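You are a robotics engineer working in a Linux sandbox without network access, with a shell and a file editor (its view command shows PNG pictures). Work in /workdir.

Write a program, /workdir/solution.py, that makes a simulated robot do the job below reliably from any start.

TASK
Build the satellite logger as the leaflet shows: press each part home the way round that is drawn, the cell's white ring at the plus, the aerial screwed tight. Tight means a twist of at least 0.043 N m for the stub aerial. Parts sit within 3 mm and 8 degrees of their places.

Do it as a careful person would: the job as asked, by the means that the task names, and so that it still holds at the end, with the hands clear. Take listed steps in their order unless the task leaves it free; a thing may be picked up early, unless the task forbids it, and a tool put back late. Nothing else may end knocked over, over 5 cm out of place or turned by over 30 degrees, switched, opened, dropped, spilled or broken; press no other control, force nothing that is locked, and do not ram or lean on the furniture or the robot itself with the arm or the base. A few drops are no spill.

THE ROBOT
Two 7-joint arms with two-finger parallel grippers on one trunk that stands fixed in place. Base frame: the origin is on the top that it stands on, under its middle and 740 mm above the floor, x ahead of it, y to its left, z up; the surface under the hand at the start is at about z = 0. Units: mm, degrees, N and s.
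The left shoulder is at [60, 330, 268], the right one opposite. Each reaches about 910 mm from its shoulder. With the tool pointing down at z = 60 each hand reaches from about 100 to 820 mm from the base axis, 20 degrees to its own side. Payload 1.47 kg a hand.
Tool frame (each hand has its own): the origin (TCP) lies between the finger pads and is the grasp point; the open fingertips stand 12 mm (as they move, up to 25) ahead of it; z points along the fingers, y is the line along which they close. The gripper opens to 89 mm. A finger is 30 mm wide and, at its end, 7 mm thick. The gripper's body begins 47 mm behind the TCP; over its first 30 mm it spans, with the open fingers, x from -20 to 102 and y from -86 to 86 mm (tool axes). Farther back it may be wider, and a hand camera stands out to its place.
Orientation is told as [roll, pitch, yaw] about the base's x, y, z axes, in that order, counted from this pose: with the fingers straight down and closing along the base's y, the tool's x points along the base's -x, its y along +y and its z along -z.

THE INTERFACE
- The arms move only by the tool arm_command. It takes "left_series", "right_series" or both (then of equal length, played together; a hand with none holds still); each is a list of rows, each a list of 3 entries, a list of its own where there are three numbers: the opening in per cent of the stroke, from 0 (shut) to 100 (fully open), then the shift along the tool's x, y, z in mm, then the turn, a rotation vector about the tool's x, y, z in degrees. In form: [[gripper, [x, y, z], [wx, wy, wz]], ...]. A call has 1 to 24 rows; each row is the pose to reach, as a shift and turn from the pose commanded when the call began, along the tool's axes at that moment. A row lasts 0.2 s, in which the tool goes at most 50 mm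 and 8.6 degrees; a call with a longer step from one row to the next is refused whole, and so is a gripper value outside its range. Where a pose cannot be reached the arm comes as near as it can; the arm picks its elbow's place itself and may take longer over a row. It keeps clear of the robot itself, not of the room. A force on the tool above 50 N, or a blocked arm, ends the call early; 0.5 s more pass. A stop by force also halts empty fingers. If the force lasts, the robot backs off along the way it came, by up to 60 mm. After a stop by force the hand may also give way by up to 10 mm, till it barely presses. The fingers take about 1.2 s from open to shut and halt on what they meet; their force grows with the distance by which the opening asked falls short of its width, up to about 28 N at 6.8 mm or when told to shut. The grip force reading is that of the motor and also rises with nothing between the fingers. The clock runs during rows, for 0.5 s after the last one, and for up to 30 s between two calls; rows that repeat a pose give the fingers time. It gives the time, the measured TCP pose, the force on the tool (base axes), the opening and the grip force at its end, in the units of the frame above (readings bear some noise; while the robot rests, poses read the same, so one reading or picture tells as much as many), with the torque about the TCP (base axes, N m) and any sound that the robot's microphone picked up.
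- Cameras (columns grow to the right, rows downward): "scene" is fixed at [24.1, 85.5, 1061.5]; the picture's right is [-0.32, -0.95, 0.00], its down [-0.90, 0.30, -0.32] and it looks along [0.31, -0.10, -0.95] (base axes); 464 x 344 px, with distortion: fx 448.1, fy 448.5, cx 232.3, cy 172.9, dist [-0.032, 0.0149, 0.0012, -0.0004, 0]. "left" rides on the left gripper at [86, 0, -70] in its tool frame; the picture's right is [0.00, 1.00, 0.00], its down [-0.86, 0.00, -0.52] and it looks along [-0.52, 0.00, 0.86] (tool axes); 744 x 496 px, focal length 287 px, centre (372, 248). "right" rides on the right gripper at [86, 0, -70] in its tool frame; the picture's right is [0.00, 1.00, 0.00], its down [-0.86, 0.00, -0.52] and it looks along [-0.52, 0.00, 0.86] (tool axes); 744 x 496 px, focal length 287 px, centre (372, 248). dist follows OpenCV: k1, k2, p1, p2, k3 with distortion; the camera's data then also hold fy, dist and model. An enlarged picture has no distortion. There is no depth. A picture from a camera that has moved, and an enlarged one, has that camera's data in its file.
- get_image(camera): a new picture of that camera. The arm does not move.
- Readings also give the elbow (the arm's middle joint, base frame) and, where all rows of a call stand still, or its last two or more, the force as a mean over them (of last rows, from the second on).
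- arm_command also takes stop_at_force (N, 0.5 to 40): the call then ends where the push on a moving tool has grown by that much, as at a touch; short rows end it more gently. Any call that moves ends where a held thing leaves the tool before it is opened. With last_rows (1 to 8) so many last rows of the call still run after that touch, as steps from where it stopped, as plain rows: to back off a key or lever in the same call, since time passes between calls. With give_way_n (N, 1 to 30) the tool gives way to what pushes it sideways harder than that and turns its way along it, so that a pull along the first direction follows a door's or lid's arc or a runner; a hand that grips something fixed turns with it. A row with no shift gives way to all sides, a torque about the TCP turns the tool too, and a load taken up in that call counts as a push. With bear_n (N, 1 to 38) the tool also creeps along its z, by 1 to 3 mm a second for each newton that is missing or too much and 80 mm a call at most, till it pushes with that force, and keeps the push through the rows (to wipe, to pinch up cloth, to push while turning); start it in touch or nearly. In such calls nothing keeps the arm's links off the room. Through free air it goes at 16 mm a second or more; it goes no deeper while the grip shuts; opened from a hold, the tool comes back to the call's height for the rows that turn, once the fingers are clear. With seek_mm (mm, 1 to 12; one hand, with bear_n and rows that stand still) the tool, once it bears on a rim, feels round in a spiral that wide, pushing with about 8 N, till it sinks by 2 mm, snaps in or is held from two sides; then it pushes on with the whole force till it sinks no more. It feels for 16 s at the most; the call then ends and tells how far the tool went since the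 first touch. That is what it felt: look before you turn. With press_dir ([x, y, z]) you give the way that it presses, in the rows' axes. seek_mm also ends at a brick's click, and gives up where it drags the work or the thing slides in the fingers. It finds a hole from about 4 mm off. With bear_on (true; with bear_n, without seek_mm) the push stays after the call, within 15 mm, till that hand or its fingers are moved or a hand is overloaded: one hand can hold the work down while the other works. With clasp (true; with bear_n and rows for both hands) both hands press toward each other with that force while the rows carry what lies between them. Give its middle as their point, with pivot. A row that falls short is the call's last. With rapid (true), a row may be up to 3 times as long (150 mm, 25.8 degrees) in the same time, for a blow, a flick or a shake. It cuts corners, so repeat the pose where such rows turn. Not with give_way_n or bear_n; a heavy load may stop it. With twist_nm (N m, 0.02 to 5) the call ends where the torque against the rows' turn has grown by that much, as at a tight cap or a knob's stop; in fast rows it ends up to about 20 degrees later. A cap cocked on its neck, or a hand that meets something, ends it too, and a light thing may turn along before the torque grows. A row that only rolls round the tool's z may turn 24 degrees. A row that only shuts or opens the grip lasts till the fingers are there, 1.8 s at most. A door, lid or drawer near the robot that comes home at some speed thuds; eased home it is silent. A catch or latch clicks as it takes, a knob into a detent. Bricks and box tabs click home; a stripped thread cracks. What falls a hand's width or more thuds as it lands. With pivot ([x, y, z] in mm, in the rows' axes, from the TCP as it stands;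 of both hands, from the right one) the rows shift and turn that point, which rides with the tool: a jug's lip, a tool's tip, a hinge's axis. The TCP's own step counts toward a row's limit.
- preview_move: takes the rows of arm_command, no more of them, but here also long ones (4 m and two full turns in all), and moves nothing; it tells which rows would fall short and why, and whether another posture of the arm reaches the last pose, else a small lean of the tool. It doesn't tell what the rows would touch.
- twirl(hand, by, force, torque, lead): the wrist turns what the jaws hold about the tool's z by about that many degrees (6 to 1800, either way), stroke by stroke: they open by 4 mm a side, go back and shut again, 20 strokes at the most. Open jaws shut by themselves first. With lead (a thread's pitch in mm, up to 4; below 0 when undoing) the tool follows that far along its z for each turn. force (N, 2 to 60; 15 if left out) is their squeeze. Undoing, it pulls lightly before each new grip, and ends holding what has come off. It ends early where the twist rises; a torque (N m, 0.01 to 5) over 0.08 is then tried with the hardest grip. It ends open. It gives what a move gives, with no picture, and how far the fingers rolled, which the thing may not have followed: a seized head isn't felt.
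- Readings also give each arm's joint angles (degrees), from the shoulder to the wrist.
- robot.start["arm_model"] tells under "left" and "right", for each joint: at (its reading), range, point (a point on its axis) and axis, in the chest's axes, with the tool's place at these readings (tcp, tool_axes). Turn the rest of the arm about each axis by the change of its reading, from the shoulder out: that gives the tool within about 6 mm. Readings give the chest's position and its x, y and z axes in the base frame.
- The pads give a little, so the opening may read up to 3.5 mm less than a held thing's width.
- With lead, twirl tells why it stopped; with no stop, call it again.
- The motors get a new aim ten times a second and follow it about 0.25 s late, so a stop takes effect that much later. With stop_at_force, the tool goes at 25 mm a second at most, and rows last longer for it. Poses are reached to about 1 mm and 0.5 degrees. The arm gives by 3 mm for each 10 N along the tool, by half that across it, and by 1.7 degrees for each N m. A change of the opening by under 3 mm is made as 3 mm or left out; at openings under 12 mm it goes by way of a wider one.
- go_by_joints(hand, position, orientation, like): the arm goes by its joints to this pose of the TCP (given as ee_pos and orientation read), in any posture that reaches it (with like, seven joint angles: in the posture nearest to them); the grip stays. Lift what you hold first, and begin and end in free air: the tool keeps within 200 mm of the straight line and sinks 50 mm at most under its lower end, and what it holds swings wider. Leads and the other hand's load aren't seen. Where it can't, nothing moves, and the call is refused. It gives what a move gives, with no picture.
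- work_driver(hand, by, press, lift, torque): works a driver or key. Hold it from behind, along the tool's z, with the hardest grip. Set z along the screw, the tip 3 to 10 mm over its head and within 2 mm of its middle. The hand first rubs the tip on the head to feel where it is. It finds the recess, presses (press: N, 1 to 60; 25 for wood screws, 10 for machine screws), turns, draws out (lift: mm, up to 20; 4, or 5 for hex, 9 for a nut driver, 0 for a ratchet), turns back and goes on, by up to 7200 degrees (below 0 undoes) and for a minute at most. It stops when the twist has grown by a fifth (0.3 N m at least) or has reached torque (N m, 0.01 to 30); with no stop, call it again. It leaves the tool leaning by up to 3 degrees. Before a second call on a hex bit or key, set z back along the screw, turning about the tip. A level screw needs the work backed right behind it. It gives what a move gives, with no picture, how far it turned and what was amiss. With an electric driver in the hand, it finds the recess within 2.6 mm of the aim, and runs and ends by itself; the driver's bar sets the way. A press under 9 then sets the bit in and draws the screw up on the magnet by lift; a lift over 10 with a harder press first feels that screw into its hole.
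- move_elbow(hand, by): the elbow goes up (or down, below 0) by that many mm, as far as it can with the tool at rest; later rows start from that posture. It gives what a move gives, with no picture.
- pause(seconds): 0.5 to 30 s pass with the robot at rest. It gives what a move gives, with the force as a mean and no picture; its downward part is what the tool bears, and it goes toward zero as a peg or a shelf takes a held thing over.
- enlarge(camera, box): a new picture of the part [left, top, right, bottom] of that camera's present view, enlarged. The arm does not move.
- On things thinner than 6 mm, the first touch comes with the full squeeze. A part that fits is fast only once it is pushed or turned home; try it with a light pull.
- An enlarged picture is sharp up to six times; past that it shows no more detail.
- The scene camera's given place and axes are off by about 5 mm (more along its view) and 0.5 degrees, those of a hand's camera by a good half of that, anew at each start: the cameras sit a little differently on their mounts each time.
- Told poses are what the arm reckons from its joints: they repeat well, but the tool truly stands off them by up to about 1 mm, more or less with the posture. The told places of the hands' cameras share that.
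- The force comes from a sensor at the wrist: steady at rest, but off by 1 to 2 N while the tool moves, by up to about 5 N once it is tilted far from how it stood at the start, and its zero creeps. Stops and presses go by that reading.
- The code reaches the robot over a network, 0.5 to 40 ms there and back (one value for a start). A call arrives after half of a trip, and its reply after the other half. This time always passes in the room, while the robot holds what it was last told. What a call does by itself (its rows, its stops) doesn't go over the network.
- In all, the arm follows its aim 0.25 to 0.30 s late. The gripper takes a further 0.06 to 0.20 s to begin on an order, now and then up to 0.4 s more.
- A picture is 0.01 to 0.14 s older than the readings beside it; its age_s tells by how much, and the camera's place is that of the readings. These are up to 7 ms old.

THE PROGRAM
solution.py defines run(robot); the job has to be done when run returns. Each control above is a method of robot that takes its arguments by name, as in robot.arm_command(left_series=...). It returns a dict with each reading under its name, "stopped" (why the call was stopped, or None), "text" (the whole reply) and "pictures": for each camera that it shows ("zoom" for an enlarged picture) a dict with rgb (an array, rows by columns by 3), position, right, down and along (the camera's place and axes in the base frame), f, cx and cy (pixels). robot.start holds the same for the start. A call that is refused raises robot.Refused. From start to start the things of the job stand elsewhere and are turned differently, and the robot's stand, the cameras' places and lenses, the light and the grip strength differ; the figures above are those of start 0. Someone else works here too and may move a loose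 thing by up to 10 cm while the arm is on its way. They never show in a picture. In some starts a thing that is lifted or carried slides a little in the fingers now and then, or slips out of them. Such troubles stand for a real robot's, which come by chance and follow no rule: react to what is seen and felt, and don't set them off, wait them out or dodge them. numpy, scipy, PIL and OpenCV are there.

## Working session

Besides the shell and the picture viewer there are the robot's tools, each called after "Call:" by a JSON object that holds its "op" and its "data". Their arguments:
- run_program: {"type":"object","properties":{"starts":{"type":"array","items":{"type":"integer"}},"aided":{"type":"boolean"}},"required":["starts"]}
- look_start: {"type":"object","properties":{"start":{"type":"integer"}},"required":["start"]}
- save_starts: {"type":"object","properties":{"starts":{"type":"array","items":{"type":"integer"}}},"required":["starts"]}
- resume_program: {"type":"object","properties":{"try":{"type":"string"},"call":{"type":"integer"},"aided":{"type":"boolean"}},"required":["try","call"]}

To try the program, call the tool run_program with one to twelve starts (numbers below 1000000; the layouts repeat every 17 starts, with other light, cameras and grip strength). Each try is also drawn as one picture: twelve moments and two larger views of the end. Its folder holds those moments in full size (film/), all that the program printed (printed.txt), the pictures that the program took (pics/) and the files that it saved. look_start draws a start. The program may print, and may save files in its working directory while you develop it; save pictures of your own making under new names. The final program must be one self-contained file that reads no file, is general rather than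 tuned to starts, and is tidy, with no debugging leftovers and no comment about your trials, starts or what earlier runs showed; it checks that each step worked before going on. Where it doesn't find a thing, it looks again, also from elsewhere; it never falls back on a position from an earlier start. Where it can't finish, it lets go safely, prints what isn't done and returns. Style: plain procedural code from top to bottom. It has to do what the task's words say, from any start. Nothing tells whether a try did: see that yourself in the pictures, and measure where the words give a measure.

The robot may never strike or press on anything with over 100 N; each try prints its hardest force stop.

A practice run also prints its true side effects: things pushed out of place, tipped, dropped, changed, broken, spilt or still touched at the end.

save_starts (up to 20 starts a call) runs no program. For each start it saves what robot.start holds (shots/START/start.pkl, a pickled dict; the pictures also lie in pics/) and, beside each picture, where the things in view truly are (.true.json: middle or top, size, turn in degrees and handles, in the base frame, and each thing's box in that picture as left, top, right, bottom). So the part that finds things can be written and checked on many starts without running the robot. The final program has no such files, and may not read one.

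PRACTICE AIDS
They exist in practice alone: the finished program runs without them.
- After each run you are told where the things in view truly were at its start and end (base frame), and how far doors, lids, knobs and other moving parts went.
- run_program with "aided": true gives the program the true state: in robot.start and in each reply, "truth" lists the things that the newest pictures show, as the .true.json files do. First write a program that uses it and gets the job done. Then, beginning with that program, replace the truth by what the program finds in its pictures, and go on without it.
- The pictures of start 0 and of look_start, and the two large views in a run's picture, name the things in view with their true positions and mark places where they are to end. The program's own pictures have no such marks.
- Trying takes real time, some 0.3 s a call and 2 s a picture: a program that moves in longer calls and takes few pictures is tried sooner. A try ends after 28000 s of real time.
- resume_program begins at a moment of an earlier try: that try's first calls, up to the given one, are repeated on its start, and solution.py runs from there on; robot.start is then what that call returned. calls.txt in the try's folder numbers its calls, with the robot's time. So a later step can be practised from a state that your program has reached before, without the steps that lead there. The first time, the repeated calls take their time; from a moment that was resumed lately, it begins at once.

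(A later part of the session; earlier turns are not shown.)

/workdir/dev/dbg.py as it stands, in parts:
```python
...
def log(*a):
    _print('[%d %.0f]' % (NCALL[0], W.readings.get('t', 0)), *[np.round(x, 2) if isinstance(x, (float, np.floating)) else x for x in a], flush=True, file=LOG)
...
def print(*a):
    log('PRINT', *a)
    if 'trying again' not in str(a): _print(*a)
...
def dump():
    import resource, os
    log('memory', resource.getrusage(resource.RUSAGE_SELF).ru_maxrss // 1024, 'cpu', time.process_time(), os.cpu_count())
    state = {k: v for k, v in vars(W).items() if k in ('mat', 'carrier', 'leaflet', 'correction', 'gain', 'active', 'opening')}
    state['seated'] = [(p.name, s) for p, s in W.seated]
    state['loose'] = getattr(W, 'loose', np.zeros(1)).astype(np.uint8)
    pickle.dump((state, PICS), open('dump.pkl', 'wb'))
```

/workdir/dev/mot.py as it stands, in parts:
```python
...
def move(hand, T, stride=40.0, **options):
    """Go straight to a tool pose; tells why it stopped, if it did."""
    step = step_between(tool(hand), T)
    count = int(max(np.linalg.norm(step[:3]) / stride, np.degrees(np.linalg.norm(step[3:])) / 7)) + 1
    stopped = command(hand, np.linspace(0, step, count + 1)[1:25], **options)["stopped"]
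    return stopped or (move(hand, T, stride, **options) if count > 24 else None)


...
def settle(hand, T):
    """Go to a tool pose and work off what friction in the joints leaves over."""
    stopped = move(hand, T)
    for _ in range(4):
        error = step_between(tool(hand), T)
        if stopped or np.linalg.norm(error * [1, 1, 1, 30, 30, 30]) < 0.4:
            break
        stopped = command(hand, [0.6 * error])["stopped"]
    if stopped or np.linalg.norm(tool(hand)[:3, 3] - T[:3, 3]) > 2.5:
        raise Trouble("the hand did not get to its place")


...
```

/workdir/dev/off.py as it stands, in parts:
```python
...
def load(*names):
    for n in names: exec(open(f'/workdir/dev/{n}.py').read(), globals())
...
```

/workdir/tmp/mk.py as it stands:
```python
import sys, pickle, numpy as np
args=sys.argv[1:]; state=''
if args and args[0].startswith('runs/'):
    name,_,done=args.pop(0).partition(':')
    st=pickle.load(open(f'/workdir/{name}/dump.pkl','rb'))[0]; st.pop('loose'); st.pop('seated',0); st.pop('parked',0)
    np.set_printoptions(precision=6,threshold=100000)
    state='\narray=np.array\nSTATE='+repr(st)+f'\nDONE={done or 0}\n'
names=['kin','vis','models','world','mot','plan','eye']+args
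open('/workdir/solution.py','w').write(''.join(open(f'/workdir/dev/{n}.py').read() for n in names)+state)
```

```bash
cd /workdir && awk '/DONE terminal/{c++} c<1' runs/038_start58/log.txt | cut -c1-170 | head -120
```

```text
[37 58] survey [ 338.22 -166.64   -0.  ] [ 309.47 -167.44   31.49] [ 505.15 -106.46    0.  ]
[44 86] inspect terminal [ 147.27 -389.51    6.16] [ 148.44 -390.34    6.53] share 0.74 0.91 tilt 90.83
[44 86] plan terminal right shift 15.93 lean 30.01 to tilt 90.83 [ 423.35 -336.6    14.67]
[49 106] pre [ 0.6  0.  -0.4 -0.4 -0.  -0.1] 0.83
[55 111] at [-0.1  0.3 -0.1 -0.3  0.3  0.1] p [ 151.4 -393.6   32.6] f [ 0.7  0.7 -0.1] tq [-0.09, 0.08, 0.09] w 29.6
[56 113] shut p [ 151.3 -393.6   32.5] f [ 0.6  0.9 -0.3] tq [-0.1, 0.1, 0.1] w 20.4 20.5
[67 127] down [-0.6  0.   0.2 -0.3  0.2 -0.1] p [ 431.  -332.4   40.5] f [0.6 0.9 1.6] tq [-0.08, 0.14, 0.11] w 20.4
[77 138] inspect terminal [ 425.62 -333.11   14.67] [ 427.47 -329.18   13.96] share 0.84 0.96 tilt 90.76
[77 138] plan terminal right turn 7.89 lean 55.76 to tilt 0.0 [ 438.   -158.99   15.5 ]
[81 150] pre [-0.6 -0.1 -0.2 -0.2  0.1  0.1] 0.81
[87 155] at [ 0.5  0.4  0.5 -0.   0.1  0.5] p [ 435.6 -311.5   37.1] f [ 1.9  0.4 -1.8] tq [-0.23, 0.26, -0.19] w 26.0
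[88 156] shut p [ 435.6 -311.6   37.2] f [ 2.1  0.6 -1.5] tq [-0.27, 0.26, -0.18] w 17.2 16.9
[94 168] held [ 0.2  0.2 -0.  -0.7  0.3  0.8] mid [0.39 0.47 0.01] 0.76 plain 0.76
[103 176] down [-0.3  0.2  0.2 -0.3 -0.   0.2] p [ 425.7 -138.8   39. ] f [ 0.  -0.6  2.5] tq [-0.07, 0.09, -0.07] w 17.2
[113 188] inspect terminal [ 437.62 -158.97   19.66] [ 438.44 -159.37   18.53] share 0.82 0.89 tilt 0.13
[113 188] plan terminal right seat 0.68 lean 0.13 to tilt 0.14 [374.41 -55.44  41.6 ]
[117 198] pre [-0.9  0.5  0.2  0.1  0.1  0.3] 0.89
[123 203] at [-0.4 -0.3 -0.1  0.3  0.2  0.3] p [ 436.9 -159.4   41.6] f [0.1 0.4 0.1] tq [-0.05, 0.01, 0.0] w 22.1
[124 205] shut p [ 436.8 -159.4   41.6] f [0.2 0.3 0. ] tq [-0.03, 0.03, 0.0] w 12.8 12.8
[130 213] held [-0.7 -0.9  0.  -1.1  0.   0.2] mid [-0.67 -0.41  0.  ] 0.64 plain 0.63
[130 213] carrier [ 0.3 -0.2  0.2  0.   0.  -0.1] 0.87
[135 219]   press [ 0.2 -0.2 10.8] [ 0.   0.  -0.1]
[136 220]   press [0.3 0.  6.9] [0.  0.  0.1]
[137 220]   press [-0.3  0.5  4.7] [0.5 0.5 1.2]
[138 221]   press [-0.5  0.4  1.7] [0.5 2.3 1.3]
[139 222]   press [-0.1  0.8  0.2] [-1.7  2.   4.3]
[140 223]   press [-0.1  0.8  0.1] [-2.8  0.2  9.3]
[141 223]   press [-0.2  0.9 -0. ] [-2.8 -1.2 13.1]
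[142 224]   press [-0.3  0.9 -0. ] [-2.6 -1.2 16.3]
[143 225]    ! arm_command None heard: snap
[143 225]   press [-0.6  0.7 -1.1] [-4.  -1.7 20.8]
[144 226]   eased [-0.5  0.8 -1.1] [0.1 1.2 2.9]
[144 226] enter terminal (0, 0) early -6.66 left -1.11 True
[147 228] carrier [-0.4  0.3  0.2  0.   0.   0.1] 0.86
[147 228] gap [ 0.   0.   0.1  0.4  0.1 -0.2] 0.75
```

```bash
cd /workdir && awk '/DONE terminal/{c++} c==1' runs/038_start58/log.txt | cut -c1-150 | head -120; awk '/DONE terminal/{c++} c==0' runs/038_start62/log.txt | grep -E "held|carrier|enter|pre |at |shut|gap" | cut -c1-150
```

```text
[147 228] DONE terminal
[155 245] inspect terminal [ 287.7  -545.05   13.14] [ 288.07 -545.02   18.05] share 0.45 0.3 tilt 134.3
[162 255] inspect terminal [ 445.58 -246.22   15.24] [ 445.45 -245.98   13.58] share 0.78 0.98 tilt 89.87
[162 255] plan terminal right turn 7.76 lean 59.87 to tilt 0.0 [ 438.   -176.01   15.5 ]
[166 266] pre [ 0.   0.  -0.7  0.1  0.  -0.1] 0.82
[170 270] at [ 0.2  0.9 -0.3  0.2  0.4 -0. ] p [ 447.4 -226.5   36.2] f [ 2.3  0.2 -1.7] tq [-0.23, 0.23, -0.29] w 26.0
[171 272] shut p [ 447.4 -226.5   36.2] f [ 2.4  0.2 -1.4] tq [-0.24, 0.22, -0.29] w 16.8 16.9
[176 282] held [-0.7 -0.4 -0.2 -0.3  1.2 -0. ] mid [-0.14 -0.26  0.04] 0.71 plain 0.71
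[185 291] down [-0.4  0.4  0.2 -0.  -0.   0.1] p [ 449.7 -196.4   39.4] f [0.6 0.  2.4] tq [-0.02, 0.12, 0.08] w 16.8
[195 301] inspect terminal [ 438.53 -176.13   19.66] [ 439.   -176.48   19.46] share 0.91 0.87 tilt 0.54
[195 301] plan terminal right seat 0.67 lean 0.54 to tilt 0.0 [ 374.57 -101.12   41.3 ]
[199 312] pre [ 0.2  0.3  0.1 -0.3 -0.1  0.1] 0.87
[201 314] at [-0.3  0.  -0.4 -0.2  0.   0.1] p [ 438.7 -177.    42.7] f [ 0.2  0.2 -0.2] tq [-0.02, 0.02, 0.01] w 21.6
[202 316] shut p [ 438.6 -177.1   42.6] f [ 0.4  0.2 -0.1] tq [-0.02, 0.07, 0.0] w 12.8 12.8
[207 322] held [-0.5  0.1  0.   0.1 -0.1 -0.2] mid [-0.52  0.04  0.  ] 0.6 plain 0.58
[207 322] carrier [ 0.1 -0.5  0.1  0.   0.   0. ] 0.86
[213 328]   press [-0.3  0.3 10.6] [-0.3  0.1  0.2]
[214 329]   press [-0.2 -0.6  7.5] [-0.2  0.   0. ]
[215 330]   press [-0.1  0.4  5.5] [-1.4 -1.8  3.8]
[216 330]   press [0.  0.4 5.5] [-3.1 -2.4  7.7]
[217 331]   press [ 0.2 -0.   5.2] [-2.6 -2.1 10.9]
[218 332]   press [0.1 0.1 5.2] [-2.2 -1.8 14.1]
[219 333]   eased [ 0.  -0.2  4.1] [-0.2 -0.4  0.1]
[219 333] enter terminal (0, 0) early -1.39 left 4.08 False
[221 334] held [ 0.   0.4  0.   0.1 -0.3  0.1] mid [-0.12  0.34  0.  ] 0.66 plain 0.66
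[221 334] carrier [ 0.3  0.2 -0.  -0.   0.  -0. ] 0.86
[227 340]   press [ 0.4 -0.5  9.9] [0.2 0.1 0.2]
[228 341]   press [-0.1  0.1  7.3] [0.1 0.  0.2]
[229 342]   press [ 0.3 -0.2  5.3] [-1.1 -1.5  3.6]
[230 342]   press [ 0.3 -0.2  5.3] [-1.1 -2.5  7. ]
[231 343]   press [ 0.2 -0.2  5.2] [-2.9 -1.8 11. ]
[232 344]   press [ 0.1 -0.3  5.2] [-3.7 -2.1 16.7]
[233 345]   eased [-0.4 -0.8  3.9] [0.5 0.  0. ]
[233 345] enter terminal (0, 0) early -1.6 left 3.88 False
[235 346] held [-0.3  0.   0.  -0.2  0.1 -0.1] mid [-0.25  0.09 -0.  ] 0.73 plain 0.73
[235 346] carrier [-0.5  0.4  1.2 -0.1 -0.1  0. ] 0.87
[238 350]   press [ 0.1 -1.   9.4] [-0.2 -0.1 -0.1]
[239 350]   press [0.4 0.1 7.5] [-0.2  0.   0.1]
[240 351]   press [0.6 0.1 6.6] [-1.4 -1.   4.7]
[241 352]   press [0.6 0.1 6.6] [-1.6 -1.1  8.2]
[242 353]   press [0.6 0.1 6.6] [-4.3 -3.3 15.3]
[243 354]   eased [ 0.2 -0.6  5.9] [0.2 0.1 0.4]
[243 354] enter terminal (1.3, 0) early -0.27 left 5.87 False
[245 354] held [ 0.  -0.1  0.  -0.2  0.   0. ] mid [ 0.04 -0.05  0.  ] 0.77 plain 0.77
[245 354] carrier [-0.2 -0.3  0.3 -0.  -0.  -0.1] 0.87
[247 357]   press [-0.3  0.3  9.6] [-0.2 -0.1  0. ]
[248 357]   press [-0.5 -0.6  6.9] [-0.1 -0.2 -0.4]
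[249 358]   press [0.2 0.9 5.4] [-1.2 -0.4  3.5]
[250 359]   press [0.2 0.9 5.4] [-2.6 -0.2  6.6]
[251 360]   press [0.1 0.9 5.3] [-3.7 -2.6 13.2]
[252 360]   eased [0.1 0.9 5.3] [-1.  -0.6  2.7]
[252 360] enter terminal (-1.3, 0) early -1.53 left 5.26 False
[254 361] held [ 1.7 -0.1  0.   0.  -0.8  0.2] mid [ 1.41 -0.09  0.  ] 0.67 plain 0.66
[254 361] carrier [-0.3 -0.   0.2 -0.   0.   0.1] 0.85
[260 367]   press [ 0.3  0.8 10.5] [ 0.  -0.1 -0.2]
[261 367]   press [-0.1 -0.5  7.8] [-0.6  0.2  1. ]
[262 368]   press [-0.1 -0.4  7.7] [-3.2 -1.5  7.5]
[263 369]   press [-0.1 -0.3  7.7] [-4.3 -3.6 13.9]
[264 370]   eased [-0.1 -0.4  7.7] [-1.4 -0.6  3. ]
[264 370] enter terminal (0, 1.3) early 0.95 left 7.7 False
[266 370] held [-0.6 -0.   0.   0.1  0.3  0.1] mid [-0.52 -0.05  0.  ] 0.7 plain 0.68
[266 370] carrier [-0.2 -0.2  0.1  0.   0.  -0.1] 0.87
[272 376]   press [ 0.1  0.3 10.4] [-0.1  0.   0.1]
[273 377]   press [-0.6 -0.   7.3] [ 0.6 -0.3  0.3]
[274 377]   press [0.8 0.7 6.3] [ 0.6 -0.8  3.9]
[275 378]   press [ 1.  -0.1  3.1] [2.4 0.3 1.4]
[276 379]   press [0.8 0.2 1.6] [ 1.6 -0.9  3.4]
[277 380]   press [0.9 0.3 1.5] [-0.4 -0.6  8.4]
[278 380]   press [1.2 0.5 1.5] [-1.9 -2.2 13.2]
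[279 381]   press [1.2 0.4 1.4] [-2.1 -1.9 16.6]
[280 382]    ! arm_command None heard: snap
[280 382]   press [1.1 0.1 0.4] [-2.7 -0.5 18.4]
[281 383]   eased [1.2 0.2 0.4] [ 1.  -1.4  4.7]
[281 383] enter terminal (0, -1.3) early -0.53 left 0.44 True
[284 386] carrier [-0.1  0.6  0.8  0.   0.  -0. ] 0.84
[284 386] gap [-0.1  0.   0.2  0.3 -0.1 -0.1] 0.81
[51 104] pre [-0.4 -0.1  0.  -0.6 -0.4 -0.2] 0.89
[53 106] at [-0.7 -0.1 -0.4 -0.   0.3 -0. ] p [321.5  12.5  39.8] f [ 0.1 -0.1  0.4] tq [-0.01, 0.03, 0.01] w 26.0
[54 107] shut p [321.4  12.1  39.4] f [-0.1 -0.3  0.1] tq [0.02, 0.0, 0.0] w 16.8 16.9
[59 118] held [-2.6 -0.3  0.1 -0.1 -0.4  0. ] mid [-2.82 -0.25  0.02] 0.75 plain 0.75
[81 139] plan terminal left seat 0.88 lean 0.4 to tilt 0.18 [197.02 -52.11  41.52]
[85 150] pre [-0.4 -0.1  0.2 -0.2  0.1  0. ] 0.85
[91 155] at [-0.3  0.3  0.5 -0.1  0.1 -0. ] p [336.   34.5  41.9] f [-0.2 -0.1  0.7] tq [0.0, -0.03, -0.01] w 22.1
[92 157] shut p [336.   34.5  41.8] f [ 0.  -0.2  0.5] tq [0.02, 0.0, -0.01] w 13.2 12.8
[97 163] held [-0.  -1.  -0.  -0.5 -0.3  0.1] mid [-0.11 -0.77 -0.  ] 0.66 plain 0.66
[97 163] carrier [ 0.1  0.8  0.7 -0.   0.  -0.3] 0.86
[109 174] enter terminal (0, 0) early -0.66 left 4.48 False
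[111 175] held [ 0.   0.4  0.   0.4 -0.3  0.3] mid [-0.08  0.26 -0.  ] 0.68 plain 0.68
[111 175] carrier [ 0.6 -0.1  1.   0.   0.   0.1] 0.87
[122 184] enter terminal (0, 0) early -0.39 left 6.17 False
[124 185] held [ 0.6  0.  -0.  -0.3 -0.1  0. ] mid [ 0.58  0.1  -0.  ] 0.66 plain 0.65
[124 185] carrier [ 0.8  0.   1.  -0.   0.  -0. ] 0.87
[135 194] enter terminal (1.3, 0) early -0.18 left 5.95 False
[137 195] held [ 0.8  0.3  0.   0.4 -0.3  0.2] mid [0.67 0.16 0.  ] 0.67 plain 0.67
[137 195] carrier [ 0.5 -0.2  0.8 -0.   0.  -0. ] 0.86
[148 204] enter terminal (-1.3, 0) early 0.07 left 6.88 False
[150 205] held [-0.8 -0.4  0.  -0.3  0.2 -0.3] mid [-0.73 -0.3  -0.  ] 0.66 plain 0.66
[150 205] carrier [ 0.3  0.3  0.9 -0.   0.   0. ] 0.86
[158 211] enter terminal (0, 1.3) early 0.35 left 6.68 False
[160 212] held [ 0.3  0.3  0.   0.2 -0.2  0.1] mid [0.25 0.23 0.  ] 0.66 plain 0.66
[160 212] carrier [ 0.6 -0.3  0.7 -0.   0.  -0. ] 0.85
[174 223] enter terminal (0, -1.3) early -5.72 left 0.43 True
[177 225] carrier [ 0.3  0.1  0.8 -0.   0.  -0. ] 0.87
[177 225] gap [0.1 0.  0.4 0.  0.2 0.4] 0.77
```

```bash
cd /workdir && cat > tmp/i1.py <<'EOF'
import re,glob,pickle,numpy as np,sys
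from collections import defaultdict
np.set_printoptions(suppress=True,precision=1,linewidth=170)
res=defaultdict(list)
for d in sorted(sum([glob.glob(f'runs/{r}_start*') for r in sys.argv[1:]],[])):
    try: state,pics=pickle.load(open(d+'/dump.pkl','rb'))
    except Exception as e: continue
    C=state['carrier'][:3,:3]; last=[]; first=True
    for l in open(d+'/log.txt'):
        m=re.match(r'\[(\d+) \d+\]\s+press \[(.*?)\] \[(.*?)\]',l)
        if m: last.append(np.array(m[2].split(),float))
        if 'held' in l or 'gap' in l: last=[]
        m=re.match(r'\[(\d+) \d+\] enter (\w+) \((.*?), (.*?)\) early (\S+) left (\S+) (\w+)',l)
        if m and last:
            p=[p for p in pics if p['call']<int(m[1])][-1]; R=p['tool'][:3,:3]
            off=R@[float(m[3]),float(m[4]),0]+last[-1]*[1,1,0]
            left=float(m[6]); ok=m[7]=='True' or left<2.5
            res[m[2]].append((ok,(C.T@off)[:2],(R.T@off)[:2],np.degrees(np.arctan2(*(C.T@R[:,0])[1::-1])),p['hand'],d[5:],left,float(m[5])))
for k,v in res.items():
    g=[e for e in v if e[0]]
    print(k,len(g),'/',len(v),'carrier frame',np.mean([e[1] for e in g],0),np.std([e[1] for e in g],0),'tool frame',np.mean([e[2] for e in g],0),np.std([e[2] for e in g],0))
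for e in res['terminal']: print(e[0],e[1],e[2],round(e[3]),*e[4:])
EOF
python3 tmp/i1.py 031 032 033 034 038
```

```text
terminal 17 / 37 carrier frame [ 0.1 -0.2] [0.6 0.4] tool frame [-0.4 -0. ] [0.5 0.4]
cell 9 / 9 carrier frame [ 0.1 -0.1] [0.3 0.1] tool frame [-0.3  0. ] [0.2 0.1]
receiver 6 / 9 carrier frame [-0.3 -0.2] [0.9 0.4] tool frame [ 0.3 -0.2] [0.9 0.4]
controller 8 / 9 carrier frame [-0.1  0. ] [0.3 0.4] tool frame [-0.3 -0.1] [0.3 0.3]
radio 6 / 9 carrier frame [-0.3  0.1] [0.5 0.4] tool frame [ 0. -0.] [0.6 0.4]
sensor 8 / 8 carrier frame [-0.3  0. ] [0.4 0.4] tool frame [-0.5 -0. ] [0.1 0.4]
display 8 / 9 carrier frame [-0.1  0.3] [0.2 0.7] tool frame [-0.7  0. ] [0.4 0.2]
memory 3 / 13 carrier frame [ 0.3 -0.1] [0.1 0.5] tool frame [-0.2  0.3] [0.4 0.2]
charger 8 / 8 carrier frame [-0.2 -0.1] [0.4 0.3] tool frame [-0.1  0.1] [0.4 0.3]
encoder 7 / 9 carrier frame [0.  0.1] [0.5 0.2] tool frame [ 0.  -0.1] [0.5 0.2]
knob 7 / 11 carrier frame [-0.1  0.6] [0.6 0.6] tool frame [-0.3  0.1] [0.8 0.5]
aerial 1 / 9 carrier frame [ 0.3 -0.5] [0. 0.] tool frame [-0.6  0. ] [0. 0.]
True [ 0.1 -0.1] [-0.1  0.1] 90 left 034_start19 -0.05 -5.9
True [1.  0.2] [-1.   0.2] -180 right 034_start19 -0.65 -6.41
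True [ 0.7 -0.4] [-0.7 -0.4] 180 right 034_start21 -0.24 -1.42
True [0.2 0.2] [-0.2  0.2] 180 right 034_start21 0.24 -5.75
False [-0.   0.3] [0.  0.3] 180 right 034_start24 4.17 -1.43
True [ 0.6 -0.4] [-0.6 -0.4] -180 right 034_start24 -0.42 -2.34
True [-0.4 -0.9] [-0.4  0.9] 0 left 034_start26 -0.43 -2.05
False [0.2 0.1] [-0.2  0.1] 180 right 034_start26 5.03 -1.78
True [-0.7 -0.2] [ 0.7 -0.2] 180 right 034_start26 1.33 -4.16
True [0.7 0.5] [-0.5 -0.7] -90 right 034_start27 -0.82 -1.64
True [ 1.  -0.2] [-1.  -0.2] 180 right 034_start27 -0.54 -1.38
True [-0.7 -0.6] [-0.7  0.6] 0 right 038_start58 -1.11 -6.66
False [-0.1  0.1] [0.1 0.1] 180 right 038_start58 4.08 -1.39
False [0.3 0.1] [-0.3  0.1] 180 right 038_start58 3.88 -1.6
False [-1.4  0.6] [1.4 0.6] 180 right 038_start58 5.87 -0.27
False [0.4 0.1] [-0.4  0.1] 180 right 038_start58 5.26 -1.53
False [0.3 1.2] [-0.3  1.2] 180 right 038_start58 7.7 0.95
True [-0.1 -0.2] [ 0.1 -0.2] 180 right 038_start58 0.44 -0.53
True [ 0.4 -0.3] [-0.4 -0.3] 180 left 038_start59 -0.16 -5.58
False [ 0.2 -0.1] [0.2 0.1] 0 left 038_start59 4.58 -1.03
False [-0.6 -0.2] [-0.6  0.2] 0 left 038_start59 4.28 -1.62
False [0.9 0.2] [ 0.9 -0.2] 0 left 038_start59 4.87 -0.68
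True [-0.9 -0.9] [-0.9  0.9] 0 left 038_start59 -0.42 -1.72
True [ 0.7 -0.2] [-0.7 -0.2] -179 right 038_start61 -0.13 -1.4
True [-0.5 -0.2] [-0.5  0.2] 0 left 038_start61 -0.05 -1.1
False [-0.1 -0.1] [-0.1  0.1] 0 left 038_start62 4.48 -0.66
False [ 0.5 -0.5] [0.5 0.5] 0 left 038_start62 6.17 -0.39
False [ 1.  -0.9] [0.9 1. ] 1 left 038_start62 5.95 -0.18
False [-0.3 -0.9] [-0.3  0.9] 0 left 038_start62 6.88 0.07
False [-0.5 -1.1] [-0.5  1.1] 1 left 038_start62 6.68 0.35
True [-0.2  0.4] [-0.2 -0.4] 0 left 038_start62 0.43 -5.72
True [0.3 0.3] [ 0.3 -0.3] 0 right 038_start62 0.03 -1.45
False [-0.7  0.3] [0.7 0.3] -180 right 038_start65 5.58 -1.08
False [-0.7  0.2] [0.7 0.2] -180 right 038_start65 6.95 0.12
False [-1.2 -0.1] [ 1.2 -0.1] -180 right 038_start65 3.24 0.44
False [-0.1  0.3] [0.1 0.3] 180 right 038_start65 4.52 -1.36
False [0.4 0.4] [-0.4  0.4] -180 right 038_start65 3.21 -1.48
```

```bash
cd /workdir && grep -n -B14 -A8 -E "^\[715 " runs/038_start65/log.txt | cut -c1-190 | head -60; echo; grep -E "PRINT|force" runs/038_start*/log.txt | cut -c1-200
```

```text
280-[693 952]   press [-0.2 -0.3  3.8] [-2.2 -3.3 18.6]
281-[694 953]   press [-0.3 -0.3  3.5] [-2.2 -3.7 21.8]
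282-[695 954]   press [-0.2 -0.6  2.9] [-3.9 -2.4 25.5]
283-[696 954]   press [-0.3 -0.5  2.5] [-2.2 -4.2 29.4]
284-[697 956]   eased [-0.  -0.4  2.6] [-2.   1.5  4.3]
285-[697 956] enter memory (0, 0) early -0.08 left 2.63 False
286-[707 965]   press [-0.5 -0.2  6.2] [ 0.   0.1 -0.1]
287-[708 966]   press [-0.3 -0.   3. ] [ 0.  -0.1 -0.3]
288-[709 967]   press [0.  0.3 2.7] [-1.6 -2.   5.1]
289-[710 968]   press [0.  0.3 2.5] [-3.8 -0.7  9.4]
290-[711 968]   press [0.1 0.1 2.3] [-2.1 -3.2 13.7]
291-[712 969]   press [0.  0.1 2.3] [-2.2 -3.7 17.8]
292-[713 970]   press [ 0.  -0.   2.2] [-5.  -3.  24.6]
293-[714 970]   press [0.  0.1 2.1] [-3.1 -5.  28.6]
294:[715 972]    ! arm_command stopped in row 1 (right hand): the force on the tool passed its limit at 50 N (the readings are from after the 
295:[715 972]   press [-0.2 -0.  -0.8] [-0.6 -0.7  1.7]
296-[716 972]   eased [-0.2  0.1 -0.8] [-0.6 -0.6  1.2]
297-[719 975] carrier [-0.2  0.3  0.6  0.  -0.1 -0. ] 0.96
298-[719 975] gap [-0.2  0.1 -0.1 -1.3  0.4  0.4] 0.86
299-[719 975] DONE memory
300-[727 990] inspect charger [ 215.41 -450.23   15.42] [ 215.75 -450.81   15.04] share 0.77 0.55 tilt 0.34
301-[727 990] plan charger right shift 4.75 lean 15.0 to tilt 0.34 [ 437.51 -124.17   16.34]
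302-[732 1007] pre [-0.4  0.1  0.3  0.1  0.3  0.3] 0.77
303-[737 1011] at [-0.3  0.5  0.7  0.1 -0.1  0. ] p [ 216.  -451.1   38.8] f [-0.1  0.2 -0.4] tq [-0.02, 0.02, -0.01] w 33.6

runs/038_start58/log.txt:[932 1289]    ! arm_command stopped in row 3 (right hand): the force on the tool changed by as much as was asked; the commanded pose now l 
runs/038_start59/log.txt:[416 587] PRINT receiver: it no longer lies where it was; trying again
runs/038_start59/log.txt:[843 1182] PRINT charger: the arm found no clear way; trying again
runs/038_start61/log.txt:[351 518]    ! arm_command stopped in row 3 (left hand): the force on the tool changed by as much as was asked; the commanded pose now li 
runs/038_start61/log.txt:[351 518] PRINT controller: the fingers met something; trying again
runs/038_start61/log.txt:[371 551] PRINT controller: it did not come up; trying again
runs/038_start61/log.txt:[637 929]    ! arm_command stopped in row 1 (left hand): the force on the tool passed its limit at 54 N (the readings are from after the  
runs/038_start61/log.txt:[637 929] PRINT memory: the hand did not get to its place; trying again
runs/038_start61/log.txt:[642 938]    ! arm_command stopped in row 14 (left hand): the force on the tool changed by as much as was asked; the commanded pose now l 
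runs/038_start62/log.txt:[193 268]    ! arm_command stopped in row 3 (right hand): the force on the tool changed by as much as was asked; the commanded pose now l 
runs/038_start62/log.txt:[193 268] PRINT terminal: the arm found no clear way; trying again
runs/038_start65/log.txt:[715 972]    ! arm_command stopped in row 1 (right hand): the force on the tool passed its limit at 50 N (the readings are from after the 
```

```bash
cd /workdir && grep -n -B8 -A22 -E "^\[637 929\] +! " runs/038_start61/log.txt | cut -c1-220; grep -n -B6 -A22 -E "^\[351 518\] +! " runs/038_start61/log.txt | cut -c1-220; ls runs/038_start61 runs/038_start61/film | head -40
```

```text
246-[608 877] carrier [-0.  -0.3  0.6  0.1 -0.1 -0. ] 0.91
247-[608 877] gap [-0.2 -0.2  0.4  0.5  0.1  0.1] 0.56
248-[608 877] DONE display
249-[618 898] inspect memory [87.77 54.45  9.51] [87.03 54.98  8.3 ] share 0.84 0.85 tilt 0.17
250-[618 898] plan memory left shift 6.02 lean 30.0 to tilt 0.17 [240.71 203.77  16.33]
251-[622 911] pre [-0.8 -0.4 -0.1  0.  -0.1 -0.2] 0.85
252-[628 916] at [ 0.2 -0.4  0.  -0.4 -0.2  0.1] p [91.5 58.2 31.6] f [-0.1  0.6  1. ] tq [-0.07, -0.08, 0.05] w 39.2
253-[629 918] shut p [91.5 58.1 31.7] f [0.1 0.4 1.4] tq [-0.07, -0.05, 0.04] w 30.0 30.0
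254:[637 929]    ! arm_command stopped in row 1 (left hand): the force on the tool passed its limit at 54 N (the readings are from after the  
255-[637 929] PRINT memory: the hand did not get to its place; trying again
256-[637 929] trouble p [244.2 200.4  47.3] f [-0.8  0.4  3.7] tq [-0.08, -0.12, 0.0] w 30.0
257-[642 938]    ! arm_command stopped in row 14 (left hand): the force on the tool changed by as much as was asked; the commanded pose now l 
258-[653 950] inspect memory [244.4 203.   47.2] [237.9  201.86  15.33] share 0.79 0.89 tilt 33.37
259-[653 950] plan memory left seat 2.87 lean 33.37 to tilt 0.0 [265.96  63.44  42.1 ]
260-[658 964] pre [ 0.1  0.6  0.1 -0.1 -0.2  0. ] 0.88
261-[661 966] at [ 0.3  0.3  0.3  0.1 -0.1 -0.2] p [230.9 194.9  38.7] f [0.1 0.6 0.3] tq [-0.12, 0.05, -0.01] w 33.3
262-[662 968] shut p [230.9 194.8  38.7] f [-0.1  0.6  0.7] tq [-0.15, 0.06, -0.03] w 24.1 24.0
263-[667 975] held [-0.   0.2  0.   0.1  0.6 -0.1] mid [ 0.24  0.13 -0.01] 0.77 plain 0.76
264-[667 975] carrier [-0.5  1.4  0.6 -0.  -0.   0.2] 0.95
265-[669 979]   press [ 0.3 -0.1  9.9] [ 0.3 -0.5 -0.2]
266-[670 979]   press [-0.1  0.2  6.9] [-0.1  0.7  1.5]
267-[671 980]   press [0.1 0.2 5.8] [-1.5  3.9  6.6]
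268-[672 981]   press [0.1 0.3 5.4] [-2.8  3.8 10.3]
269-[673 982]   press [-0.   0.3  5.3] [-1.7  3.7 13.1]
270-[674 983]   eased [0.1 0.2 5.3] [-0.3  1.   2.8]
271-[674 983] enter memory (0, 0) early -0.74 left 5.34 False
272-[676 983] held [ 0.8  0.1  0.1 -0.3  0.6 -0.4] mid [ 1.07  0.15 -0.01] 0.74 plain 0.74
273-[676 983] carrier [ 0.3  0.2  0.1 -0.1  0.  -0. ] 0.96
274-[682 989]   press [-0.4  0.1  9.8] [ 0.  -0.1  0.2]
275-[683 990]   press [0.9 0.1 7.9] [0.6 1.2 2.6]
276-[684 990]   press [0.7 0.3 7.2] [1.2 2.7 5.5]
119-[330 472] carrier [-0.5  0.   0.6 -0.  -0.1 -0. ] 0.81
120-[330 472] gap [-0.2 -0.   0.7  0.6  2.   0.5] 0.61
121-[330 472] DONE receiver
122-[338 493] inspect controller [186.75 228.17   6.47] [185.42 228.87   6.67] share 0.71 0.52 tilt 0.29
123-[338 493] plan controller left shift 6.46 lean 30.0 to tilt 0.29 [368.87 186.58  16.34]
124-[345 513] pre [ 2.2 -0.2 -0.3  0.1 -0.2  0.2] 0.63
125:[351 518]    ! arm_command stopped in row 3 (left hand): the force on the tool changed by as much as was asked; the commanded pose now li 
126-[351 518] at [-0.1  0.2 -3.9 -0.  -0.2  0.2] p [183.1 226.3  33.3] f [-0.9  0.3  2.2] tq [-0.04, -0.03, -0.03] w 60.8
127-[351 518] PRINT controller: the fingers met something; trying again
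128-[351 518] trouble p [183.1 226.3  33.3] f [-0.9  0.3  2.2] tq [-0.04, -0.03, -0.03] w 60.8
129-[362 530] inspect controller [185.42 228.87   6.67] [186.56 229.09   6.66] share 0.67 0.6 tilt 1.08
130-[362 530] plan controller left shift 7.63 lean 30.0 to tilt 1.08 [370.95 186.25  16.43]
131-[367 546] pre [ 0.9 -0.5 -0.3  0.1 -0.8 -0.1] 0.56
132-[369 548] at [ 0.   0.6 -0.5  0.2 -0.  -0.2] p [192.2 227.   29.8] f [-0.1  0.2  0.7] tq [-0.03, -0.06, 0.02] w 64.7
133-[370 550] shut p [195.5 225.1  34.1] f [ 0.6 -4.9 16.4] tq [-0.09, 0.19, -0.17] w 23.5 52.0
134-[371 551]    ! arm_command stopped in row 3 (left hand): the held thing left the tool; the commanded pose is now the measured one 
135-[371 551] PRINT controller: it did not come up; trying again
136-[371 551] trouble p [191.4 228.   48.1] f [-0.6  0.3  0.2] tq [-0.06, -0.09, 0.02] w 0.0
137-[381 561] inspect controller [191.4 228.   48.1] [168.28 236.98   7.19] share 0.53 0.43 tilt 50.57
138-[381 561] plan controller left shift 12.9 lean 45.01 to tilt 50.57 [368.57 185.71  16.47]
139-[385 577] pre [ 0.6  0.4 -1.2 -0.6  0.8 -0.5] 0.63
140-[391 582] at [ 0.1 -0.  -0.2 -0.2  0.1  0.1] p [163.9 230.1  31.5] f [0.2 0.4 0. ] tq [-0.05, 0.01, -0.01] w 56.8
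141-[392 584] shut p [163.8 229.2  32. ] f [-2.  -0.6  4.1] tq [0.0, 0.13, 0.05] w 52.1 52.0
142-[403 599] down [ 0.9  0.2 -0.4 -0.2 -0.2  0.2] p [369.8 195.6  40.2] f [-0.3  0.3  2.7] tq [0.01, 0.07, -0.01] w 52.1
143-[413 609] inspect controller [370.19 186.68  14.35] [370.48 184.89  14.5 ] share 0.7 0.71 tilt 44.57
144-[413 609] plan controller left turn 5.22 lean 39.57 to tilt 0.0 [386.  160.2  16.3]
145-[417 620] pre [ 0.4 -0.   0.3 -0.   1.1 -0.2] 0.64
146-[423 625] at [ 0.4 -0.7  0.  -0.4  0.1  0.1] p [367.4 179.   37.8] f [0.  0.5 0.4] tq [-0.11, 0.02, 0.0] w 60.8
147-[424 627] shut p [367.4 178.8  37.9] f [0.  0.2 0.7] tq [-0.1, 0.03, 0.01] w 53.2 52.0
runs/038_start61:
calls.txt
dump.pkl
film
film.png
log.txt
pics
printed.txt
solution.py

runs/038_start61/film:
00_0s.png
01_28s.png
02_110s.png
03_161s.png
04_259s.png
05_359s.png
06_555s.png
07_760s.png
08_934s.png
09_1095s.png
10_1349s.png
11_1522s.png
```

```bash
cd /workdir && python3 - <<'EOF'
import re
p='dev/mot.py'; s=open(p).read()
s=s.replace('''    stopped = move(hand, T)
    for _ in range(4):''','''    stopped = move(hand, T, stride=5, stop_at_force=10)
    for _ in range(4):''')
open(p,'w').write(s)
EOF
python3 tmp/mk.py find dbg job && python3 -c "import ast;ast.parse(open('solution.py').read())"; free -m
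```

```text
               total        used        free      shared  buff/cache   available
Mem:            3984         365        2884          13         971        3619
Swap:              0           0           0
```

Call:
{"op": "run_program", "data": {"starts": [68,69,70,71,72,73], "aided": true}}

```text
start 68: the program ran to its end; ended at 1432 s after 935 calls; force stops 0; side effects: none; picture: runs/039_start68/film.png
truly, at the start (base frame, mm): carrier board middle [308.0, -68.0, 29.0], turned -90.0 degrees; logger controller middle [189.0, 85.0, 6.0], turned 179.0 degrees; logger display middle [253.0, 177.0, 18.0], turned -90.0 degrees; satellite receiver middle [202.0, 298.0, 16.0], turned -24.0 degrees; motion sensor middle [333.0, 107.0, 18.0], turned -90.0 degrees; radio module middle [272.0, 291.0, 15.0], turned 1.0 degrees; charging module middle [363.0, -449.0, 14.0], turned 110.0 degrees; screw terminal middle [447.0, -216.0, 15.0], turned -85.0 degrees; menu knob middle [278.0, -327.0, 16.0], turned 32.0 degrees; stub aerial middle [323.0, -383.0, 36.0], turned -90.0 degrees; logger cell middle [367.0, -337.0, 17.0], turned -177.0 degrees; leaflet middle [608.0, -62.0, 133.0], turned -89.0 degrees; logger work board middle [338.0, -68.0, 9.0], turned -90.0 degrees; blue work t-shirt middle [351.0, -577.0, 44.0], its own corners (two of the hem, then the upper outer ends) [[343.0, -483.0, 3.0], [370.0, -588.0, 2.0], [222.0, -496.0, 12.0], [410.0, -508.0, 1.0]], the middle of its top edge [319.0, -687.0, 5.0], 12% lying open
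truly, at the end (base frame, mm): carrier board middle [308.0, -68.0, 29.0], turned -90.0 degrees; logger controller middle [335.0, 14.0, 40.0], turned -90.0 degrees; logger display middle [270.0, -46.0, 39.0], turned -89.0 degrees; satellite receiver middle [332.0, -38.0, 42.0], turned -91.0 degrees; motion sensor middle [322.0, -88.0, 39.0], turned -90.0 degrees; memory module middle [266.0, 14.0, 40.0], turned -90.0 degrees; radio module middle [316.0, -134.0, 40.0], turned -90.0 degrees; charging module middle [264.0, -150.0, 40.0], turned -90.0 degrees; menu encoder middle [268.0, -100.0, 49.0], turned -91.0 degrees; screw terminal middle [374.0, 44.0, 44.0], turned -90.0 degrees; screw terminal middle [374.0, -2.0, 44.0], turned -90.0 degrees; menu knob middle [268.0, -100.0, 62.0], turned -101.0 degrees; stub aerial middle [330.0, -172.0, 66.0], turned -150.0 degrees; logger cell middle [368.0, -110.0, 44.0], turned -90.0 degrees; logger work board middle [338.0, -68.0, 9.0], turned -90.0 degrees; leaflet middle [608.0, -62.0, 133.0], turned -89.0 degrees

start 69: the program ran to its end; ended at 1422 s after 908 calls; force stops 0; side effects: none; picture: runs/039_start69/film.png
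truly, at the start (base frame, mm): carrier board middle [308.0, 32.0, 29.0], turned -90.0 degrees; logger controller middle [326.0, 398.0, 14.0], turned -155.0 degrees; logger display middle [253.0, 277.0, 18.0], turned -90.0 degrees; satellite receiver middle [170.0, 130.0, 8.0], turned 47.0 degrees; motion sensor middle [333.0, 207.0, 18.0], turned -90.0 degrees; memory module middle [208.0, 199.0, 14.0], turned 90.0 degrees; radio module middle [382.0, 295.0, 15.0], turned 144.0 degrees; charging module middle [177.0, -79.0, 6.0], turned -143.0 degrees; menu encoder middle [314.0, -249.0, 16.0], turned -91.0 degrees; screw terminal middle [476.0, -66.0, 15.0], turned -60.0 degrees; screw terminal middle [206.0, -294.0, 15.0], turned 121.0 degrees; menu knob middle [388.0, -286.0, 16.0], turned 94.0 degrees; stub aerial middle [323.0, -283.0, 36.0], turned -90.0 degrees; logger cell middle [441.0, -208.0, 17.0], turned -98.0 degrees; logger work board middle [338.0, 32.0, 9.0], turned -90.0 degrees; leaflet middle [620.0, 123.0, 133.0], turned -90.0 degrees
truly, at the end (base frame, mm): carrier board middle [308.0, 32.0, 29.0], turned -90.0 degrees; logger controller middle [335.0, 114.0, 40.0], turned -90.0 degrees; logger display middle [270.0, 54.0, 40.0], turned -90.0 degrees; satellite receiver middle [332.0, 62.0, 42.0], turned -90.0 degrees; motion sensor middle [322.0, 12.0, 39.0], turned -90.0 degrees; memory module middle [266.0, 114.0, 40.0], turned -90.0 degrees; radio module middle [316.0, -34.0, 40.0], turned -90.0 degrees; charging module middle [264.0, -50.0, 40.0], turned -90.0 degrees; menu encoder middle [268.0, 0.0, 49.0], turned -89.0 degrees; screw terminal middle [374.0, 144.0, 44.0], turned -90.0 degrees; screw terminal middle [374.0, 98.0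, 44.0], turned -90.0 degrees; menu knob middle [268.0, 1.0, 62.0], turned 0.0 degrees; stub aerial middle [330.0, -72.0, 66.0], turned -180.0 degrees; logger cell middle [368.0, -10.0, 44.0], turned -90.0 degrees; logger work board middle [338.0, 32.0, 9.0], turned -90.0 degrees; leaflet middle [620.0, 123.0, 133.0], turned -90.0 degrees

start 70: the program ran to its end; ended at 1769 s after 1117 calls; force stops 0; side effects: none; picture: runs/039_start70/film.png
truly, at the start (base frame, mm): carrier board middle [347.0, 23.0, 29.0], turned 7.0 degrees; logger controller middle [86.0, 170.0, 6.0], turned -120.0 degrees; logger display middle [253.0, 277.0, 18.0], turned -90.0 degrees; motion sensor middle [333.0, 207.0, 18.0], turned -90.0 degrees; memory module middle [381.0, 303.0, 14.0], turned 110.0 degrees; radio module middle [356.0, 367.0, 14.0], turned -145.0 degrees; charging module middle [167.0, -316.0, 6.0], turned 34.0 degrees; menu encoder middle [174.0, -31.0, 8.0], turned -179.0 degrees; screw terminal middle [380.0, 161.0, 15.0], turned -121.0 degrees; screw terminal middle [377.0, -264.0, 15.0], turned -13.0 degrees; menu knob middle [115.0, -252.0, 8.0], turned -158.0 degrees; stub aerial middle [323.0, -283.0, 36.0], turned -90.0 degrees; logger cell middle [394.0, -193.0, 21.0], turned -90.0 degrees; leaflet middle [621.0, 18.0, 133.0], turned -89.0 degrees; logger work board middle [338.0, 32.0, 9.0], turned -90.0 degrees
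truly, at the end (base frame, mm): carrier board middle [347.0, 23.0, 29.0], turned 7.0 degrees; logger controller middle [263.0, 39.0, 40.0], turned 7.0 degrees; logger display middle [330.0, -17.0, 40.0], turned 7.0 degrees; satellite receiver middle [315.0, 43.0, 42.0], turned 7.0 degrees; motion sensor middle [366.0, 39.0, 39.0], turned 7.0 degrees; memory module middle [271.0, -29.0, 40.0], turned 7.0 degrees; radio module middle [412.0, 39.0, 40.0], turned 7.0 degrees; charging module middle [434.0, -11.0, 40.0], turned 6.0 degrees; menu encoder middle [384.0, -13.0, 49.0], turned 7.0 degrees; screw terminal middle [228.0, 75.0, 44.0], turned 7.0 degrees; screw terminal middle [274.0, 81.0, 44.0], turned 7.0 degrees; menu knob middle [384.0, -13.0, 62.0], turned -33.0 degrees; stub aerial middle [448.0, 57.0, 66.0], turned -143.0 degrees; logger cell middle [382.0, 88.0, 44.0], turned 7.0 degrees; leaflet middle [621.0, 18.0, 133.0], turned -89.0 degrees; logger work board middle [338.0, 32.0, 9.0], turned -90.0 degrees

start 71: the program ran to its end; ended at 1635 s after 1118 calls; force stops 1, the hardest at 50 N; side effects: none; picture: runs/039_start71/film.png
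truly, at the start (base frame, mm): carrier board middle [326.0, -60.0, 29.0], turned 100.0 degrees; logger controller middle [341.0, 212.0, 14.0], turned -130.0 degrees; logger display middle [253.0, 177.0, 18.0], turned -90.0 degrees; satellite receiver middle [333.0, 303.0, 16.0], turned -164.0 degrees; motion sensor middle [333.0, 107.0, 18.0], turned -90.0 degrees; memory module middle [160.0, 138.0, 6.0], turned 26.0 degrees; radio module middle [204.0, 235.0, 15.0], turned -87.0 degrees; charging module middle [418.0, -374.0, 14.0], turned -159.0 degrees; menu encoder middle [371.0, -381.0, 16.0], turned 6.0 degrees; screw terminal middle [427.0, -245.0, 15.0], turned 140.0 degrees; screw terminal middle [217.0, -445.0, 15.0], turned 2.0 degrees; menu knob middle [325.0, -351.0, 16.0], turned 166.0 degrees; stub aerial middle [323.0, -383.0, 36.0], turned -90.0 degrees; logger cell middle [348.0, -305.0, 17.0], turned -54.0 degrees; leaflet middle [608.0, -143.0, 133.0], turned -90.0 degrees; logger work board middle [338.0, -68.0, 9.0], turned -90.0 degrees
truly, at the end (base frame, mm): carrier board middle [326.0, -60.0, 29.0], turned 100.0 degrees; logger controller middle [314.0, -145.0, 40.0], turned 100.0 degrees; logger display middle [367.0, -75.0, 39.0], turned 100.0 degrees; satellite receiver middle [308.0, -94.0, 43.0], turned 100.0 degrees; motion sensor middle [309.0, -43.0, 39.0], turned 100.0 degrees; memory module middle [381.0, -134.0, 40.0], turned 100.0 degrees; radio module middle [307.0, 4.0, 40.0], turned 100.0 degrees; charging module middle [355.0, 28.0, 40.0], turned 99.0 degrees; menu encoder middle [360.0, -21.0, 49.0], turned 100.0 degrees; screw terminal middle [280.0, -182.0, 44.0], turned 100.0 degrees; screw terminal middle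 [272.0, -136.0, 44.0], turned 100.0 degrees; menu knob middle [360.0, -21.0, 62.0], turned 82.0 degrees; stub aerial middle [287.0, 39.0, 66.0], turned -110.0 degrees; logger cell middle [260.0, -29.0, 44.0], turned 100.0 degrees; logger work board middle [338.0, -68.0, 9.0], turned -90.0 degrees; leaflet middle [608.0, -143.0, 133.0], turned -90.0 degrees

start 72: the program ran to its end; ended at 1538 s after 1034 calls; force stops 0; side effects: none; picture: runs/039_start72/film.png
truly, at the start (base frame, mm): carrier board middle [358.0, -22.0, 29.0], turned 176.0 degrees; logger controller middle [60.0, 192.0, 6.0], turned 9.0 degrees; logger display middle [253.0, 177.0, 18.0], turned -90.0 degrees; satellite receiver middle [211.0, 120.0, 16.0], turned -166.0 degrees; motion sensor middle [333.0, 107.0, 18.0], turned -90.0 degrees; memory module middle [385.0, 263.0, 14.0], turned -47.0 degrees; radio module middle [280.0, 299.0, 15.0], turned 48.0 degrees; charging module middle [146.0, -132.0, 6.0], turned -149.0 degrees; menu encoder middle [148.0, -182.0, 13.0], turned -178.0 degrees; screw terminal middle [454.0, -235.0, 15.0], turned 121.0 degrees; screw terminal middle [259.0, -375.0, 15.0], turned 66.0 degrees; menu knob middle [225.0, -448.0, 16.0], turned 32.0 degrees; stub aerial middle [323.0, -383.0, 36.0], turned -90.0 degrees; logger cell middle [394.0, -293.0, 21.0], turned -90.0 degrees; leaflet middle [619.0, -78.0, 133.0], turned -89.0 degrees; logger work board middle [338.0, -68.0, 9.0], turned -90.0 degrees
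truly, at the end (base frame, mm): carrier board middle [358.0, -22.0, 29.0], turned 176.0 degrees; logger controller middle [438.0, -54.0, 40.0], turned 176.0 degrees; logger display middle [383.0, 15.0, 39.0], turned 177.0 degrees; satellite receiver middle [387.0, -48.0, 42.0], turned 177.0 degrees; motion sensor middle [337.0, -34.0, 39.0], turned 176.0 degrees; memory module middle [443.0, 15.0, 40.0], turned 177.0 degrees; radio module middle [292.0, -25.0, 40.0], turned 176.0 degrees; charging module middle [279.0, 28.0, 40.0], turned 176.0 degrees; menu encoder middle [329.0, 20.0, 49.0], turned 176.0 degrees; menu knob middle [329.0, 21.0, 62.0], turned 146.0 degrees; stub aerial middle [253.0, -37.0, 66.0], turned 73.0 degrees; logger cell middle [312.0, -79.0, 44.0], turned 176.0 degrees; logger work board middle [338.0, -68.0, 9.0], turned -90.0 degrees; leaflet middle [619.0, -78.0, 133.0], turned -89.0 degrees

start 73: the program ran to its end; ended at 1551 s after 1118 calls; force stops 0; side effects: none; picture: runs/039_start73/film.png
truly, at the start (base frame, mm): carrier board middle [308.0, -68.0, 29.0], turned -90.0 degrees; logger controller middle [203.0, 105.0, 14.0], turned -132.0 degrees; logger display middle [253.0, 177.0, 18.0], turned -90.0 degrees; satellite receiver middle [227.0, 299.0, 16.0], turned 109.0 degrees; motion sensor middle [333.0, 107.0, 18.0], turned -90.0 degrees; radio module middle [292.0, 253.0, 15.0], turned -172.0 degrees; charging module middle [428.0, -346.0, 14.0], turned -104.0 degrees; menu encoder middle [218.0, -269.0, 16.0], turned 162.0 degrees; screw terminal middle [474.0, -92.0, 15.0], turned 126.0 degrees; screw terminal middle [245.0, -329.0, 15.0], turned 92.0 degrees; menu knob middle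 [402.0, -385.0, 16.0], turned -36.0 degrees; stub aerial middle [323.0, -383.0, 36.0], turned -90.0 degrees; logger cell middle [394.0, -293.0, 21.0], turned -90.0 degrees; leaflet middle [613.0, -20.0, 133.0], turned -93.0 degrees; logger work board middle [338.0, -68.0, 9.0], turned -90.0 degrees
truly, at the end (base frame, mm): carrier board middle [308.0, -68.0, 29.0], turned -90.0 degrees; logger controller middle [335.0, 14.0, 40.0], turned -90.0 degrees; logger display middle [270.0, -46.0, 39.0], turned -90.0 degrees; satellite receiver middle [332.0, -38.0, 42.0], turned -91.0 degrees; motion sensor middle [322.0, -88.0, 39.0], turned -90.0 degrees; memory module middle [266.0, 14.0, 40.0], turned -90.0 degrees; radio module middle [316.0, -134.0, 40.0], turned -91.0 degrees; charging module middle [264.0, -150.0, 40.0], turned -90.0 degrees; menu encoder middle [268.0, -100.0, 49.0], turned -91.0 degrees; screw terminal middle [375.0, 44.0, 44.0], turned -90.0 degrees; screw terminal middle [374.0, -2.0, 44.0], turned -90.0 degrees; menu knob middle [268.0, -100.0, 62.0], turned 2.0 degrees; stub aerial middle [330.0, -172.0, 66.0], turned -150.0 degrees; logger cell middle [368.0, -110.0, 44.0], turned -90.0 degrees; logger work board middle [338.0, -68.0, 9.0], turned -90.0 degrees; leaflet middle [613.0, -20.0, 133.0], turned -93.0 degrees
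```

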